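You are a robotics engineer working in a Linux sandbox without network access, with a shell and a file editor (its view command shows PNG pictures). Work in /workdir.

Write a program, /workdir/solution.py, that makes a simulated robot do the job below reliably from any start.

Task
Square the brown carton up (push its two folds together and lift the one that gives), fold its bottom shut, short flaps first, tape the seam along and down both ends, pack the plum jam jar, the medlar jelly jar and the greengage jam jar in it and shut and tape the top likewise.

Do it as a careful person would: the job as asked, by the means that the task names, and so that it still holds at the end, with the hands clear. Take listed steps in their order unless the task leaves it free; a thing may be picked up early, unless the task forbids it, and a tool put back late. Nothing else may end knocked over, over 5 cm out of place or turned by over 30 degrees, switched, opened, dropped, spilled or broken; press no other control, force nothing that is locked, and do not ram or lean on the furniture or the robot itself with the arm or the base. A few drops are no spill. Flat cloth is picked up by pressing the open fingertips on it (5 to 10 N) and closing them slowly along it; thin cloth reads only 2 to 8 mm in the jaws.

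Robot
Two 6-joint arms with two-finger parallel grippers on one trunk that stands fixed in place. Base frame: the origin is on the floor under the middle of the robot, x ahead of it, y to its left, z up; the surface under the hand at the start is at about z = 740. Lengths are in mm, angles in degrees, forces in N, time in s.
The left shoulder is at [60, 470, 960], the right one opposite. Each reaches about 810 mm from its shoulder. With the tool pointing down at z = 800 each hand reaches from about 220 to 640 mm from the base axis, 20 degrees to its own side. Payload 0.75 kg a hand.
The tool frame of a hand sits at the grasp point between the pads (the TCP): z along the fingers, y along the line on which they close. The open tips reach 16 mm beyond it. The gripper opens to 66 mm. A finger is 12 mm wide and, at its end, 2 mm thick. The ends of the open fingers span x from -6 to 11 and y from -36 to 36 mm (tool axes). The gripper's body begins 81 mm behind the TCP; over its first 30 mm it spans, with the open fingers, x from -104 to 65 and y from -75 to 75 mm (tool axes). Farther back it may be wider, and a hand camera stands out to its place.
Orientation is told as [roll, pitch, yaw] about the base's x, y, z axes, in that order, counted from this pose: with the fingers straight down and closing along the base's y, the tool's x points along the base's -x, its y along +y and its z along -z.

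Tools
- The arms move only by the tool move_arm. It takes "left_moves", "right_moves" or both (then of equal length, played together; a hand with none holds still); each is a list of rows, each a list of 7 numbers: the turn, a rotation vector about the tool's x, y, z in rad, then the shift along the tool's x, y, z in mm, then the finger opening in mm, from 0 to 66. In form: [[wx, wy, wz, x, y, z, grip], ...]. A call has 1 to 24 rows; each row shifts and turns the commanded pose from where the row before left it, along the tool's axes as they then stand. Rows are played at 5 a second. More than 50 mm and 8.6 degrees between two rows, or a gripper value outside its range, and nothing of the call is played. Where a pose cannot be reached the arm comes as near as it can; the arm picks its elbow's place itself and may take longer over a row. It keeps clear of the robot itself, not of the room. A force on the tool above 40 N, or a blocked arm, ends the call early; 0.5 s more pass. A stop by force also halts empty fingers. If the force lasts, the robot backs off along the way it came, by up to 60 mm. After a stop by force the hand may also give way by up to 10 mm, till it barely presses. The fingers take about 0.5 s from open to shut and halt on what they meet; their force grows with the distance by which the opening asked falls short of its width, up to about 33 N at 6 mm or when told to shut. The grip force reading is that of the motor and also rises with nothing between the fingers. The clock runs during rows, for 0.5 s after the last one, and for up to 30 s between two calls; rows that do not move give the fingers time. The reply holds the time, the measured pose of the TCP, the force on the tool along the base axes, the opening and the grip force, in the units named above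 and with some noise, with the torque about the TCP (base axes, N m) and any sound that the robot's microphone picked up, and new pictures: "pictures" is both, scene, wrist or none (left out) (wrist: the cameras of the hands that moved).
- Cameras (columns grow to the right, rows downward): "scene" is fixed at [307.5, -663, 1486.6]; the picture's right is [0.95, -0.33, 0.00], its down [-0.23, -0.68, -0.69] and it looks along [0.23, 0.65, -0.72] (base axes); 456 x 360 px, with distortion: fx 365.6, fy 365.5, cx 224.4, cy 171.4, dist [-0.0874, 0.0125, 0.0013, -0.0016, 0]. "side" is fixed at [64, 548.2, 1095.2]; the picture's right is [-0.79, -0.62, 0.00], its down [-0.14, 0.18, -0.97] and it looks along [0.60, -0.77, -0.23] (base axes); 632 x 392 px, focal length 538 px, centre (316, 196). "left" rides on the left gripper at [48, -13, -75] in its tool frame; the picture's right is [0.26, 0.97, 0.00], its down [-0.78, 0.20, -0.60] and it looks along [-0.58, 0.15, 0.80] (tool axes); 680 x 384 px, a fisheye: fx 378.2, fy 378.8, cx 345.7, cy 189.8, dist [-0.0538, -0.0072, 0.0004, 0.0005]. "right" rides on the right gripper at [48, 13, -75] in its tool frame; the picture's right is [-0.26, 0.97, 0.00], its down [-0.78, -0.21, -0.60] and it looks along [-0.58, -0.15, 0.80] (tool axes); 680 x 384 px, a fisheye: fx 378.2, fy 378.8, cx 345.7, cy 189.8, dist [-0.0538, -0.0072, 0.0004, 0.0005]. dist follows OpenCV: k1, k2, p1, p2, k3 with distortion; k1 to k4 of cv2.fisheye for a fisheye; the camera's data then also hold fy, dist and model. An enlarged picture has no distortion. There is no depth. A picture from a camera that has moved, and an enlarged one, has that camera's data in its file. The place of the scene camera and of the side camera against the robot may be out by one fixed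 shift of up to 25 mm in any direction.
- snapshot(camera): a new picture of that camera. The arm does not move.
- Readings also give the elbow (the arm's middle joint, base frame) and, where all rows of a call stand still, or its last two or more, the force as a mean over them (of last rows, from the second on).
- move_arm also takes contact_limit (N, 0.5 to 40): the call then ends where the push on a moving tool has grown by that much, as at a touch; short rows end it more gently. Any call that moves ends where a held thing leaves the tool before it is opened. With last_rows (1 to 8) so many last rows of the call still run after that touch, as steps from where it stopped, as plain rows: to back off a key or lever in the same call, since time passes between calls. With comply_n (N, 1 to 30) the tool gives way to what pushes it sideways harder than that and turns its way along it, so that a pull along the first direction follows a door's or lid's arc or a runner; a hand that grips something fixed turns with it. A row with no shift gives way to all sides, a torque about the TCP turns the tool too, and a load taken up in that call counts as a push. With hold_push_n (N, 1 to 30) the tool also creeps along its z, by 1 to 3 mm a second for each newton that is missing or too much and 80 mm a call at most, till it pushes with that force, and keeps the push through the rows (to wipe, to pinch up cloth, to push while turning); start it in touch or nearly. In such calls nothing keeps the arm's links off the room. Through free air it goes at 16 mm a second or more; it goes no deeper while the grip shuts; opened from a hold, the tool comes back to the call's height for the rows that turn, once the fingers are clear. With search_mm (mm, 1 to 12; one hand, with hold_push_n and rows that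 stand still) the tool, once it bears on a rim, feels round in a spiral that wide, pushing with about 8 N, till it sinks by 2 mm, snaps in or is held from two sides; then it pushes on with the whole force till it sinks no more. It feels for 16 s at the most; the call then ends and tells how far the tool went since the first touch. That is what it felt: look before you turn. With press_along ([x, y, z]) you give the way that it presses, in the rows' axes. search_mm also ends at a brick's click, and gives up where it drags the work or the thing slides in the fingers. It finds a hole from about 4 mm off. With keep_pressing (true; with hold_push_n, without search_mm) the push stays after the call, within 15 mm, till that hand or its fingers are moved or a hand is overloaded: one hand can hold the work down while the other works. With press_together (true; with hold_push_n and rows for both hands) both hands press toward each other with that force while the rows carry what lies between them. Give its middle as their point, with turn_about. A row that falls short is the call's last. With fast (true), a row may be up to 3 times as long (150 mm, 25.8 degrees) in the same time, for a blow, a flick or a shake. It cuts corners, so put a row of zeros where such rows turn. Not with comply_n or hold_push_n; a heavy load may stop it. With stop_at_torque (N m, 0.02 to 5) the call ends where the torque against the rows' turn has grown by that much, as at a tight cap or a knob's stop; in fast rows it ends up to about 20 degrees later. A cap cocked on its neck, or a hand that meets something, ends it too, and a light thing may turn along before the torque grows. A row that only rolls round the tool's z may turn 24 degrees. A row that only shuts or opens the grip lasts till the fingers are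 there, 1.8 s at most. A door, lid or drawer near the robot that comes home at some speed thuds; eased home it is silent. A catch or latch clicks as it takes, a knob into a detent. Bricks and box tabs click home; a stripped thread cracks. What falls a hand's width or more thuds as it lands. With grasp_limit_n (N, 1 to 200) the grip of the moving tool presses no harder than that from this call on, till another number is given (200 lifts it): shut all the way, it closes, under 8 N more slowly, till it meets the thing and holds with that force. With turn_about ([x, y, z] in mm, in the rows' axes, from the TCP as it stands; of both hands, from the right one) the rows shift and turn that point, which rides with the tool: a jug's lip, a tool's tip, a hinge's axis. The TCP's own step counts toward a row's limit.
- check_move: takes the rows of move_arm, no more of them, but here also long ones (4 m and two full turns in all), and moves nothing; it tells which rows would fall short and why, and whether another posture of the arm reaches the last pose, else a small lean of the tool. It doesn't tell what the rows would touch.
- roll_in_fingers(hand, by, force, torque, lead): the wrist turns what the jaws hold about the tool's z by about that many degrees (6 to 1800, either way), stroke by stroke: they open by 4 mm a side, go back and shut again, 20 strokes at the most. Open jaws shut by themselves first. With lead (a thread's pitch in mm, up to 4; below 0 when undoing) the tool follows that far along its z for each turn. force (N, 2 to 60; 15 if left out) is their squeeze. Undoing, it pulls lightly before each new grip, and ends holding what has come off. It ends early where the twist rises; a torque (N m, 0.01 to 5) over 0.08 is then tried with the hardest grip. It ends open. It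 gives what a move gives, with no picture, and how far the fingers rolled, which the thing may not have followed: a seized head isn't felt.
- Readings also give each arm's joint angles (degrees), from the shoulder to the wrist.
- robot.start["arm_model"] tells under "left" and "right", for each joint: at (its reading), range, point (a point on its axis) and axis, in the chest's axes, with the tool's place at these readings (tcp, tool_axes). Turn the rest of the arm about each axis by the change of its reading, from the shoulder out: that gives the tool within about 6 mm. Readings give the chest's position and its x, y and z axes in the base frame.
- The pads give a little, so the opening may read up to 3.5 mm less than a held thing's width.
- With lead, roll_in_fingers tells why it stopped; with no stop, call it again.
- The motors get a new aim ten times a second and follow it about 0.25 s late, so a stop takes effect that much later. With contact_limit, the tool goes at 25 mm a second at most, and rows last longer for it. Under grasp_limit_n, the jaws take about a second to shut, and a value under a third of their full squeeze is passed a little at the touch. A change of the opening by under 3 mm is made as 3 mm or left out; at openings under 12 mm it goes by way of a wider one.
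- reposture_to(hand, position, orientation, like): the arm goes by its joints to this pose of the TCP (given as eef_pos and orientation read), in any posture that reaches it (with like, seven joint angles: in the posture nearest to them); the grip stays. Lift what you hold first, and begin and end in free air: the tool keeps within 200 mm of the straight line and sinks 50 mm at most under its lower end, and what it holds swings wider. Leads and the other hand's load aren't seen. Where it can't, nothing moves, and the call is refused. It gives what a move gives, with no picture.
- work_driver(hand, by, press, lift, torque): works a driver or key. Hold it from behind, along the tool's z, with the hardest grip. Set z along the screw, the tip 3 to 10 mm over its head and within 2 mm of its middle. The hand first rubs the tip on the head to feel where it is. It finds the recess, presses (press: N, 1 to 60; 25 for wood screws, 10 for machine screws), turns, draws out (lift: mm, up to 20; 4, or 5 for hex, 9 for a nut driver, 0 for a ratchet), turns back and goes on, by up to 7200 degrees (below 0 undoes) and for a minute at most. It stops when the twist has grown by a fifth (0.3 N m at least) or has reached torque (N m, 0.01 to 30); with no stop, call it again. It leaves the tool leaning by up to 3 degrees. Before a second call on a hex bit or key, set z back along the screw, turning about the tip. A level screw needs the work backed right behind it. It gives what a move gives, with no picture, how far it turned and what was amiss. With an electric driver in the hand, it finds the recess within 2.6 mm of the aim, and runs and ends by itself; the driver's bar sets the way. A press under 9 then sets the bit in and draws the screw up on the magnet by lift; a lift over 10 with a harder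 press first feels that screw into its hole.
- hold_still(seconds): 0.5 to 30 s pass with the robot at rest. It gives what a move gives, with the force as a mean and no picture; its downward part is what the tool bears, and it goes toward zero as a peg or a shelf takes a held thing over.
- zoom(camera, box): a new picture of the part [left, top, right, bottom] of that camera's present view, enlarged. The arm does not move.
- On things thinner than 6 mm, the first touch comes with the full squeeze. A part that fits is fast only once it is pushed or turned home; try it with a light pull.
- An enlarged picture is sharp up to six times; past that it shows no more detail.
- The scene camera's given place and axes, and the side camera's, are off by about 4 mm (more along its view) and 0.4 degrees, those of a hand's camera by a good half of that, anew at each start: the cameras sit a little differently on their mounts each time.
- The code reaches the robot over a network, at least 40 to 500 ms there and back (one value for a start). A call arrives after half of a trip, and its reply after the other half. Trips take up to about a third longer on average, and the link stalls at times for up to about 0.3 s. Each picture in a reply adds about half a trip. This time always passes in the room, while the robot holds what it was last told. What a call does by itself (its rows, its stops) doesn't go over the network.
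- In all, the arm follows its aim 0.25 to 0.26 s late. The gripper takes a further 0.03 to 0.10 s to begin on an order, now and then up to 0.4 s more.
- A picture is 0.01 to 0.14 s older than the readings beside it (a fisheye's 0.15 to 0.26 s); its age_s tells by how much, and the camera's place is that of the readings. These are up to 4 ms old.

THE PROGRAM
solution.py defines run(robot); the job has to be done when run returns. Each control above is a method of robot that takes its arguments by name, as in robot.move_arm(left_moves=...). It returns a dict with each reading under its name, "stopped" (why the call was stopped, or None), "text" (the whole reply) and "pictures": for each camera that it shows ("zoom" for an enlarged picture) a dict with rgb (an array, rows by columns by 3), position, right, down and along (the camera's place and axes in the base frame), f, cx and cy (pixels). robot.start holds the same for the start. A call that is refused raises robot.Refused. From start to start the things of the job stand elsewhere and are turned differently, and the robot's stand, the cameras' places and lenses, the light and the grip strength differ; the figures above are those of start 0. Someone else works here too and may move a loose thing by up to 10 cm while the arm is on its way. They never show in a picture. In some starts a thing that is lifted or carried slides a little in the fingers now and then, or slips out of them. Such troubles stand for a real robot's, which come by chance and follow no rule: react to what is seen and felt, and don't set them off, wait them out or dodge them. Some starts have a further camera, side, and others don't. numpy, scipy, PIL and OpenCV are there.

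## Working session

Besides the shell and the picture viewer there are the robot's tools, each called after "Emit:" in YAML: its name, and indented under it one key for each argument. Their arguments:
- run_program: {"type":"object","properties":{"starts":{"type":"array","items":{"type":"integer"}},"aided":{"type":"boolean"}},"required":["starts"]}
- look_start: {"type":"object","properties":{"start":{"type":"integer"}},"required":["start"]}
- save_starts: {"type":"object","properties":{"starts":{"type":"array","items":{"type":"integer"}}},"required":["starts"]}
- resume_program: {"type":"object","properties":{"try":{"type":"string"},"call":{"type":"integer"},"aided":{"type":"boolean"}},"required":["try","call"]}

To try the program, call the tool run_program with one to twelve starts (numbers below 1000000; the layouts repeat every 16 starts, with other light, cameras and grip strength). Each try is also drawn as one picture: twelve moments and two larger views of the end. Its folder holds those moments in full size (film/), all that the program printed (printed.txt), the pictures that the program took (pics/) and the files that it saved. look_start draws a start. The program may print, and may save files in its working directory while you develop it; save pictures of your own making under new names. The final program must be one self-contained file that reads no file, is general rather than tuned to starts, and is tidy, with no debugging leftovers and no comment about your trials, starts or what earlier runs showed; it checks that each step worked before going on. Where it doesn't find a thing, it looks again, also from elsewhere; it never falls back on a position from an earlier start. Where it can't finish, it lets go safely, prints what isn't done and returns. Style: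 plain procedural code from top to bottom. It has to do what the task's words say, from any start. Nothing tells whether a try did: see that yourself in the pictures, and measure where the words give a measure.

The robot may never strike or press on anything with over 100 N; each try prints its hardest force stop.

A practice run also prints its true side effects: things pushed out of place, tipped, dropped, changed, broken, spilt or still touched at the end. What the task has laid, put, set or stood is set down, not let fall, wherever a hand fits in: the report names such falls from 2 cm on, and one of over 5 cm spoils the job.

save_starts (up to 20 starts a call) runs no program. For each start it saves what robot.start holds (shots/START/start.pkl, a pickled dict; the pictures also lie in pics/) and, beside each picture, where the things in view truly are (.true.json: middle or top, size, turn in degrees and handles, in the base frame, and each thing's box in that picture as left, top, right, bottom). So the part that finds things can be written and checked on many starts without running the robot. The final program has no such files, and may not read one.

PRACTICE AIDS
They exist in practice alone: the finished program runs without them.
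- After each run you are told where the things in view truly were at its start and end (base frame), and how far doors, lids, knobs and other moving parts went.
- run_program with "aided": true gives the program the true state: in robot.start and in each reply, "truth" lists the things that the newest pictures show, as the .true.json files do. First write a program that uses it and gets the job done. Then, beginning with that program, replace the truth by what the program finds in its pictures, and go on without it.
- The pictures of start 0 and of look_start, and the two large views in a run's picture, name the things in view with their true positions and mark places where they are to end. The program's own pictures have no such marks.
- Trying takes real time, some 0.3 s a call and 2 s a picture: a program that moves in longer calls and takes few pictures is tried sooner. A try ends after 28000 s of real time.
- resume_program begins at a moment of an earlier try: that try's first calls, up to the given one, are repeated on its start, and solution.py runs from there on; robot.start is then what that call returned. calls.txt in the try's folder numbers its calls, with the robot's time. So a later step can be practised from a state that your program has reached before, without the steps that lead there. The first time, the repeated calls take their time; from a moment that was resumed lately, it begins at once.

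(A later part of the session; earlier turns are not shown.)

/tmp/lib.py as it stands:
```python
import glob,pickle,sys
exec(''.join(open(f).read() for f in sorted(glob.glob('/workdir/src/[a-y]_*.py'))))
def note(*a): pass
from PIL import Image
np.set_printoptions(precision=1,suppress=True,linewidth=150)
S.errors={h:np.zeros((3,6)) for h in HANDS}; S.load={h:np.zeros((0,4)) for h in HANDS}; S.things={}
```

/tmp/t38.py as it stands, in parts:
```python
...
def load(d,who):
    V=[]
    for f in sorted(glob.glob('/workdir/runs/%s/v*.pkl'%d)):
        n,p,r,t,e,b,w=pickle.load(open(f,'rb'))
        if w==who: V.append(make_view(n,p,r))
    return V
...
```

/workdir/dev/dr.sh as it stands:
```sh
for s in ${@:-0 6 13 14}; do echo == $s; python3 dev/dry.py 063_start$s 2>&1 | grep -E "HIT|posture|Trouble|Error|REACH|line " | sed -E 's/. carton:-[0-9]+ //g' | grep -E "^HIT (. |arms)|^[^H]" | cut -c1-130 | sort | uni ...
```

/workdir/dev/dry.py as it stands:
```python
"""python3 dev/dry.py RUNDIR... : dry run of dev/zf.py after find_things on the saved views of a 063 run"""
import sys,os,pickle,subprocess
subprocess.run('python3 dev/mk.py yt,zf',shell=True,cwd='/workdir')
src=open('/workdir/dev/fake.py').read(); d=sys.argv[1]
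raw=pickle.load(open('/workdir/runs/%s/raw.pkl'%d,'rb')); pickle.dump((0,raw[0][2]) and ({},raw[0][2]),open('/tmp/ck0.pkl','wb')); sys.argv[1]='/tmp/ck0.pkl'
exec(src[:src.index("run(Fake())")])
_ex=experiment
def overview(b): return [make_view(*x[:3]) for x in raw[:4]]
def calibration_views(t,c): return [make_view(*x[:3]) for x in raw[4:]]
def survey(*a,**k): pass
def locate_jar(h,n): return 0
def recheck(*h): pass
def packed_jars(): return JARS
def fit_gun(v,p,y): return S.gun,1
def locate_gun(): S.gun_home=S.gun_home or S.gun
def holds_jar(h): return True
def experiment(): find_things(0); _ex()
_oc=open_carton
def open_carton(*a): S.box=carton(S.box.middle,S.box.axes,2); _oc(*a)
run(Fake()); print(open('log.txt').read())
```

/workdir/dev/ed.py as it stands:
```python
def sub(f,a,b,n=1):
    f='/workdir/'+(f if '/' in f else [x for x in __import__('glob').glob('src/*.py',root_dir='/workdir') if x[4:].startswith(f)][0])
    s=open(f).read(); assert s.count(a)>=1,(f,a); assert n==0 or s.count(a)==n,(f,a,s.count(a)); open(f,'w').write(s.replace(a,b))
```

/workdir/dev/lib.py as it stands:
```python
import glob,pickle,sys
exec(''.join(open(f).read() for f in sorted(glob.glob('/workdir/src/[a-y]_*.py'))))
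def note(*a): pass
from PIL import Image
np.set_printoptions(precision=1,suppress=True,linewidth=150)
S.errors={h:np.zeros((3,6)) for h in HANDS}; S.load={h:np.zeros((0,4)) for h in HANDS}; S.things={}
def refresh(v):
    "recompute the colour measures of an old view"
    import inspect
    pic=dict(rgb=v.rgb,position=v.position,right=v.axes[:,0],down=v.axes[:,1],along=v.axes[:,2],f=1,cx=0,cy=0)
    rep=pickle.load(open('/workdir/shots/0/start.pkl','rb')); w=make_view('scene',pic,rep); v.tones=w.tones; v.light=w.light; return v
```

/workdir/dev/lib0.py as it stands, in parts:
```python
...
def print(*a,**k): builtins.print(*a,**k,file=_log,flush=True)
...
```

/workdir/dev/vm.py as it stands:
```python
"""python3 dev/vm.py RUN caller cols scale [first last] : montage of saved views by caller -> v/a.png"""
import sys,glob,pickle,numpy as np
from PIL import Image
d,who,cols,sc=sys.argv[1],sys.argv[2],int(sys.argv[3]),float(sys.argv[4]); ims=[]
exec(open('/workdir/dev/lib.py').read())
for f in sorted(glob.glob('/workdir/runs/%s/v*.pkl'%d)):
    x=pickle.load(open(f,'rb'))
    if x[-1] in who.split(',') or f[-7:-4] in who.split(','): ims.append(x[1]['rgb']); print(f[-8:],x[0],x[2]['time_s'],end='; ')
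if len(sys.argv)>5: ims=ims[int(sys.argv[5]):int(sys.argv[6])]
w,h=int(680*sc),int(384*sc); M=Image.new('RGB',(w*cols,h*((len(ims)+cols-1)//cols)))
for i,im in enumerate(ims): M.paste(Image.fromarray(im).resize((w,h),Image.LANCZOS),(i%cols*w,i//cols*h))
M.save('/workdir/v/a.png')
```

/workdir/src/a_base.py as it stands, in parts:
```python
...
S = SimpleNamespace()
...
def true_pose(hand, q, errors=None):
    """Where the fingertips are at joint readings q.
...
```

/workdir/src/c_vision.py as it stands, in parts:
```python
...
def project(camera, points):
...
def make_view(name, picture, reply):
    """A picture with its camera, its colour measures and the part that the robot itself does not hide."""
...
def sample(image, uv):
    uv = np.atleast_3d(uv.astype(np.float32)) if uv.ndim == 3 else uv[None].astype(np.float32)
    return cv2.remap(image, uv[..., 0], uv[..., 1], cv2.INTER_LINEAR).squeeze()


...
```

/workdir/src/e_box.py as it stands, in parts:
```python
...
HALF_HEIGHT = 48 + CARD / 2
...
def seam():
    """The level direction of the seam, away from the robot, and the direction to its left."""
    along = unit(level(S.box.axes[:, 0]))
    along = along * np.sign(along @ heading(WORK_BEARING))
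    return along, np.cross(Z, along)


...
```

View /workdir/v/a.png

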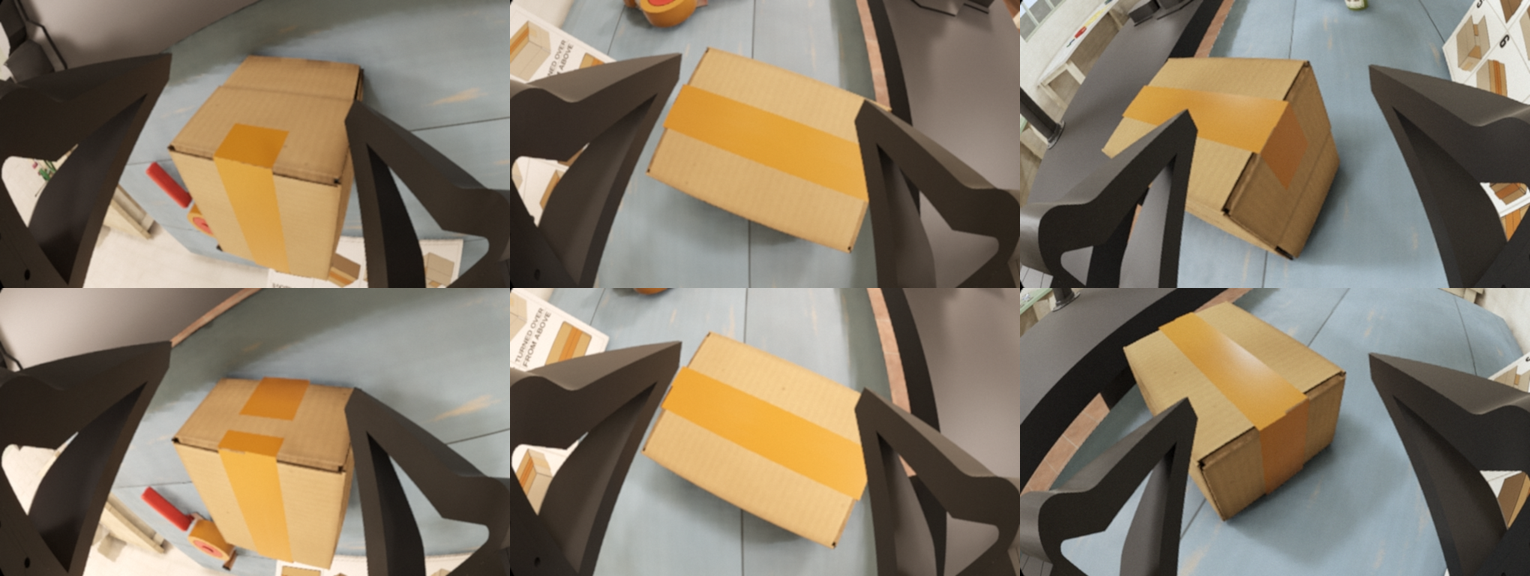

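```bash
cd /workdir && grep -E "^\(-1[12]" runs/065_start2/log.txt; grep -E "^\(-1[12]" -A1 runs/062_start4/log.txt | cut -c1-150; grep -E "jar" runs/065_start2/log.txt | cut -c1-150; python3 - <<'EOF'
import pickle,numpy as np
exec(open('/workdir/dev/lib.py').read())
sv=pickle.load(open('/workdir/runs/065_start2/servo.pkl','rb'))
print(len(sv))
EOF
grep -n "" runs/065_start6/calls.txt | sed -n '105,125p' | cut -c1-200
```

```text
(-120 -12 25 0 1) lag (-2 -1 -0)
(-116 -12 25 5) lag (3 -0 0)
(-116 -14 25 6) lag (0 0 1)
(-116 -30 26 5 1) lag (6 3 0)
(-116 -48 32 4 1) lag (7 -3 1)
(-123 -48 70 3) lag (1 4 1)
(-120 -12 25 0 1) lag (-2 -1 1)
(-116 -12 25 5) lag (4 -1 -0)
(-116 -14 25 6) lag (2 -2 1)
(-116 -30 26 5 1) lag (8 3 -0)
(-116 -48 32 4 1) lag (9 -4 1)
(-123 -48 70 3) lag (4 1 4)
(-120 -12 25 0 1) lag (-2 -2 2)
   TRUE roller (-120 -10 2) e 24 axis (2.4 1) model err (-1 -5 3) box (-1 -0 -3) -0.31
--
(-116 -12 25 5) lag (-2 0 -1)
   TRUE roller (-120 -15 3) e 26 axis (-2.5 -3) model err (6 5 -3) box (-1 -0 -3) -0.31
--
(-116 -14 25 6) lag (-2 -0 1)
   TRUE roller (-118 -14 -0) e 25 axis (0.87 -1) model err (6 5 -1) box (-1 -0 -3) -0.31
(-116 -30 25 5 1) lag (3 4 -2)
   TRUE roller (-118 -31 7) e 27 axis (-3.7 -2) model err (10 10 -8) box (-1 -0 -3) -0.31
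(-116 -48 25 5 1) lag (3 2 -0)
   TRUE roller (-118 -52 8) e 27 axis (-3.1 -2) model err (10 11 -9) box (-1 -0 -3) -0.37
(-123 -48 70 3) lag (-5 3 1)
   TRUE roller (-131 -44 6) e 71 axis (1.7 1) model err (9 0 -2) box (-1 -0 -3) -0.42
plum jam jar:((286 166 0) 0 0.85) medlar jelly jar:((418 370 0) 0 0.47) greengage jam jar:((490 258 0) 0 0.82) ((528 -440 0) 8 0.55) ((660 -85 0) -6 0
medlar jelly jar (419 376 0) 0.7 1
medlar jelly jar held 15 47 (1.8 0.05 0.57)
plum jam jar (286 169 0) 0.79 1
plum jam jar held 15 47 (2 -0.81 -0.03)
greengage jam jar (490 259 0) 0.78 0.91
greengage jam jar held 15 46 (-0.99 -0.33 0.73)
plum jam jar (500 400 0) 0.74 0.98
plum jam jar held 15 46 (1.2 0.21 0.15)
recheck pack_jar 0.96 (0.22 -1.2 -0.31)
medlar jelly jar (594 397 0) 0.7 1
medlar jelly jar held 10 46 (0.27 1 0.69)
recheck pack_jar 0.96 (0.89 -1.6 -0.22)
greengage jam jar (550 314 0) 0.8 0.64
greengage jam jar (551 314 0) 0.89 0.8
greengage jam jar (543 316 0) 0.75 0.92
greengage jam jar held 20 46 (-0.7 -0.21 -0.85)
recheck pack_jar 1 (0.57 -0.61 -0.08)
plum jam jar inside (16.6 -789 37) 0.87
medlar jelly jar inside (-19.1 -789 -2) 0.7
greengage jam jar inside (14.2 -789 -38) 0.83
739
105:105 170.7 s move_arm
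106:106 171.7 s move_arm
107:107 172.4 s reposture_to
108:108 176.0 s move_arm
109:109 177.0 s move_arm
110:110 177.9 s move_arm
111:111 178.9 s move_arm
112:112 180.8 s move_arm
113:113 181.8 s move_arm
114:114 183.0 s move_arm
115:115 185.8 s move_arm
116:116 191.1 s move_arm
117:117 191.9 s reposture_to
118:118 193.8 s move_arm
119:119 194.9 s hold_still
120:120 194.9 s snapshot
121:121 196.1 s hold_still
122:122 196.1 s snapshot
123:123 201.1 s move_arm
124:124 203.5 s move_arm
125:125 204.7 s move_arm
```

```bash
cd /workdir
python3 - <<'EOF'
import pickle,numpy as np
exec(open('/workdir/dev/lib.py').read())
sv=pickle.load(open('/workdir/runs/065_start6/servo.pkl','rb'))
S.errors=pickle.load(open('/workdir/runs/065_start6/ck_flat.pkl','rb'))[0]['errors']
for i,(who,h,aim,lead,trim,q,F,push,T,cmd) in enumerate(sv[50:90]):
    p,R=true_pose(h,q); print(i+50,who,h[0],np.round(p),np.round(p-true_pose(h,aim)[0]),np.round(F),np.round(push),np.round(trim,1),np.round(q))
EOF
ls runs/065_start6/film; cat runs/065_start6/printed.txt | head
```

```text
50 travel l [372.  60. 860.] [-5. -1. -0.] [-3.  4. -0.] [0. 0. 0.] [0. 0. 0. 0. 0. 0.] [53. 27. 89. -4. 50. 12.]
51 glide l [380.  62. 860.] [2. 1. 0.] [-3.  5. -0.] [0. 0. 0.] [-0.5  0.3 -0.6  0.   0.2 -0.3] [52. 27. 88. -3. 50. 12.]
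52 glide l [379.  63. 858.] [ 1.  2. -2.] [ 0. -1. -0.] [0. 0. 0.] [-0.2  0.2 -0.4 -0.2  0.2  0.1] [52. 27. 88. -4. 50. 13.]
53 glide l [377.  60. 860.] [-0. -1.  0.] [-1.  1. -3.] [0. 0. 0.] [-0.2  0.1 -0.6  0.3  0.2 -0.5] [52. 27. 88. -3. 50. 12.]
54 glide l [409.  31. 816.] [-0. -2.  4.] [-0.  0.  2.] [0. 0. 0.] [-0.2  0.1 -0.6  0.3  0.2 -0.5] [51. 38. 77. -3. 49. 10.]
55 glide l [410.  33. 811.] [ 0.  0. -1.] [-0.  0.  1.] [0. 0. 0.] [-0.2  0.4 -0.4 -0.1  0.1 -0.1] [51. 39. 77. -3. 49. 11.]
56 glide l [410.  33. 790.] [ 1.  0. -0.] [ 1. -0.  2.] [0. 0. 0.] [-0.2  0.4 -0.4 -0.1  0.1 -0.1] [51. 41. 78. -4. 47. 11.]
57 glide l [411.  33. 790.] [ 1.  0. -0.] [-1. -0.  6.] [0. 0. 0.] [-0.2  0.4 -0.4 -0.1  0.1 -0.1] [51. 41. 78. -4. 46. 11.]
58 glide l [411.  33. 810.] [ 1.  0. -5.] [ 0. -0. -4.] [0. 0. 0.] [-0.2  0.4 -0.4 -0.1  0.1 -0.1] [51. 39. 77. -4. 50. 11.]
59 travel l [547. 315. 817.] [2. 1. 2.] [1. 1. 2.] [0. 0. 0.] [0. 0. 0. 0. 0. 0.] [17. 30. 93. -2. 42.  6.]
60 glide l [542. 315. 812.] [-3.  0. -3.] [-0.  0.  2.] [0. 0. 0.] [0.  0.2 0.  0.3 0.1 0. ] [17. 30. 93. -2. 43.  6.]
61 glide l [545. 315. 813.] [-0.  0. -2.] [ 4. -1. -1.] [0. 0. 0.] [ 0.1  0.  -0.   0.  -0.4  0. ] [17. 30. 93. -2. 42.  6.]
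62 glide l [545. 315. 814.] [-0.  1. -1.] [-0. -1. -4.] [0. 0. 0.] [ 0.2 -0.2 -0.1 -0.1 -0.2  0.2] [17. 30. 93. -2. 42.  6.]
63 glide l [549. 313. 790.] [ 4. -1.  4.] [ 2. -0.  2.] [0. 0. 0.] [ 0.2 -0.2 -0.1 -0.1 -0.2  0.2] [17. 33. 94. -2. 38.  7.]
64 glide l [547. 314. 787.] [1. 0. 1.] [-1.  0.  2.] [0. 0. 0.] [ 0.2 -0.2 -0.1 -0.1 -0.2  0.2] [17. 33. 94. -2. 38.  7.]
65 glide l [545. 314. 836.] [-0. -0. -4.] [-0. -0. -3.] [0. 0. 0.] [ 0.2 -0.2 -0.1 -0.1 -0.2  0.2] [17. 28. 92. -2. 46.  6.]
66 travel l [ 332.  416. 1207.] [-1. -0. -1.] [ 1.  0. -1.] [0. 0. 0.] [0. 0. 0. 0. 0. 0.] [ 10. -25.  85.   0.  95.  10.]
67 travel l [ 122. -134. 1031.] [-3.  1.  0.] [-2.  7. -3.] [0. 0. 0.] [0. 0. 0. 0. 0. 0.] [76. 34. 48. 20. 74. 75.]
68 travel r [ 128. -331. 1032.] [ 0. -1.  2.] [2. 1. 2.] [0. 0. 0.] [0. 0. 0. 0. 0. 0.] [ 39. -38. 127.  20.  94.   9.]
69 travel l [ 333.  415. 1207.] [-1. -1. -1.] [ 2. -0.  3.] [0. 0. 0.] [0. 0. 0. 0. 0. 0.] [ 11. -25.  85.  -0.  95.  11.]
70 travel r [ 276. -278.  807.] [-2. -2. -0.] [1. 0. 2.] [0. 0. 0.] [0. 0. 0. 0. 0. 0.] [ 40.   2. 138.   6.  29.  36.]
71 glide r [ 275. -278.  760.] [-2. -1. -1.] [1. 1. 2.] [0. 0. 0.] [0. 0. 0. 0. 0. 0.] [ 40.  12. 140.   7.  18.  34.]
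72 glide r [ 277. -277.  760.] [-0. -0. -1.] [ 1.  2. -3.] [0. 0. 0.] [-0.  -0.2 -0.1 -0.  -0.3 -0.2] [ 40.  12. 140.   7.  18.  34.]
73 glide r [ 276. -276.  749.] [-1.  0.  2.] [-3. -4. 34.] [ 0.  0. -8.] [-0.  -0.2 -0.1 -0.  -0.3 -0.2] [ 40.  14. 140.   8.  15.  32.]
74 glide r [ 377. -105.  806.] [-1. -3.  1.] [ 2. -0. -4.] [0. 0. 0.] [0. 0. 0. 0. 0. 0.] [49. 30. 94.  2. 45. 47.]
75 travel l [ 227.   55. 1029.] [-3.  0.  2.] [-3.  6. -3.] [0. 0. 0.] [0. 0. 0. 0. 0. 0.] [ 66.  24.  59.   3. 105.  14.]
76 travel r [ 229. -157. 1025.] [ 1. -0. -2.] [3. 4. 0.] [0. 0. 0.] [0. 0. 0. 0. 0. 0.] [51. -0. 95. 20. 85. 18.]
77 travel l [ 334.  418. 1208.] [-0.  2. -0.] [ 2. -0.  4.] [0. 0. 0.] [0. 0. 0. 0. 0. 0.] [ 10. -25.  85.  -0.  95.  10.]
78 travel r [ 287. -258.  805.] [-2. -1. -2.] [1. 1. 2.] [0. 0. 0.] [0. 0. 0. 0. 0. 0.] [ 41.   6. 134.   5.  30.  37.]
79 glide r [ 286. -258.  758.] [-2. -1. -3.] [1. 0. 1.] [0. 0. 0.] [0. 0. 0. 0. 0. 0.] [ 41.  14. 136.   8.  19.  35.]
80 glide r [ 290. -257.  761.] [ 2. -0.  0.] [-0.  1. -4.] [0. 0. 0.] [ 0.1 -0.4 -0.2 -0.8  0.2  1. ] [ 41.  14. 135.   6.  20.  37.]
81 glide r [ 286. -259.  761.] [-2. -1. -0.] [ 3.  2. -2.] [0. 0. 0.] [ 0.2 -0.5  0.3 -0.2 -0.3  0.4] [ 42.  14. 136.   6.  19.  37.]
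82 glide r [ 289. -255.  762.] [1. 2. 1.] [-2. -2. -0.] [0. 0. 0.] [ 0.  -0.3 -0.2  0.4  0.  -0.4] [ 41.  14. 135.   8.  20.  35.]
83 glide r [ 290. -254.  750.] [2. 3. 3.] [-4. -3. 19.] [ 0.  0. -8.] [ 0.  -0.3 -0.2  0.4  0.  -0.4] [ 41.  16. 135.   8.  17.  35.]
84 glide r [ 304. -236.  750.] [ 0. -5.  3.] [ -9. -11.  28.] [ 0.  0. -8.] [ 0.  -0.3 -0.2  0.4  0.  -0.4] [ 42.  19. 129.   6.  21.  38.]
85 glide r [ 321. -206.  750.] [ 2. -2.  3.] [ -8. -10.  24.] [ 0.  0. -8.] [ 0.5 -0.2 -0.3  0.1 -0.4  0. ] [ 44.  23. 123.   4.  24.  41.]
86 glide r [ 335. -179.  749.] [-0. -1.  3.] [ -7. -11.  23.] [ 0.  0. -8.] [ 0.7 -0.2 -0.3  0.5 -0.3 -0.3] [ 45.  26. 116.   5.  27.  42.]
87 glide r [ 351. -152.  749.] [-1.  0.  3.] [ -7. -11.  21.] [ 0.  0. -8.] [ 0.7 -0.2 -0.3  0.5 -0.3 -0.3] [ 47.  30. 108.   4.  31.  44.]
88 glide r [ 366. -125.  749.] [-1.  1.  4.] [-8. -9. 22.] [ 0.  0. -8.] [ 0.7 -0.2 -0.3  0.5 -0.3 -0.3] [ 48.  34. 101.   4.  34.  44.]
89 glide r [381. -98. 749.] [-2.  2.  5.] [-7. -9. 17.] [ 0.  0. -8.] [ 0.7 -0.2 -0.3  0.5 -0.3 -0.3] [49. 38. 92.  3. 39. 46.]
00_0s.png
01_41s.png
02_70s.png
03_108s.png
04_140s.png
05_196s.png
06_247s.png
07_349s.png
08_434s.png
09_600s.png
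10_703s.png
11_784s.png
```

```bash
cd /workdir && cat > /tmp/t40.py <<'EOF'
exec(open('/workdir/dev/lib.py').read())
def load(f):
    name,pic,rep,tr,S.errors,S.box,who=pickle.load(open(f,'rb')); return make_view(name,pic,rep)
for n,part in zip((96,97,98,140,141,142),'ntfntf'):
    v=load('/workdir/runs/065_start2/v%03d.pkl'%n); a,l=seam(); b=S.box
    sm=cv2.GaussianBlur(v.rgb.astype(np.float32),(0,0),.8)+4; w=np.log(sm[...,0]/sm[...,2])
    if part=='t': P=b.middle+Z*HALF_HEIGHT+np.arange(-95,96,10)[:,None]*a
    else: P=b.middle+a*103.5*(1 if part=='f' else -1)+(HALF_HEIGHT-np.arange(4,70,4))[:,None]*Z
    f=lambda o: sample(w,project(v,P+l*o)); c=lambda o: sample(v.clear,project(v,P+l*o))
    print(part,np.round(100*(np.minimum(f(-12),f(12))-np.maximum(f(-42),f(42)))).astype(int),np.round(f(42).mean(),2),''.join('x' if min(t)<.99 else '.' for t in zip(c(-42),c(-12),c(12),c(42))))
EOF
python3 /tmp/t40.py
```

```text
n [105 108 110 110 109 108 109 109 111  50  -1  -1   0  -2  -1  -3  -4] 0.66 .................
t [-22 -13  44  47  50  55  61  66  67  69  67  64  62  61  62  68  71  72  70  71] 0.6 xxxxx...............
f [40 33 32 33 33 33 28 28 27 29 27 28 27 26 19  2 -2] 0.76 .................
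n [103 103 104 105  51  -3  -3  -3  -3  16  89  84  83  84  82  81  77] 0.69 .................
t [ 0 44 47 51 56 61 65 68 71 72 71 67 62 62 62 65 70 72 74 74] 0.56 xxxx...............x
f [38 33 39 34 33 32 31 26 28 31 28 25 27 28 25 27 25] 0.79 .................
```

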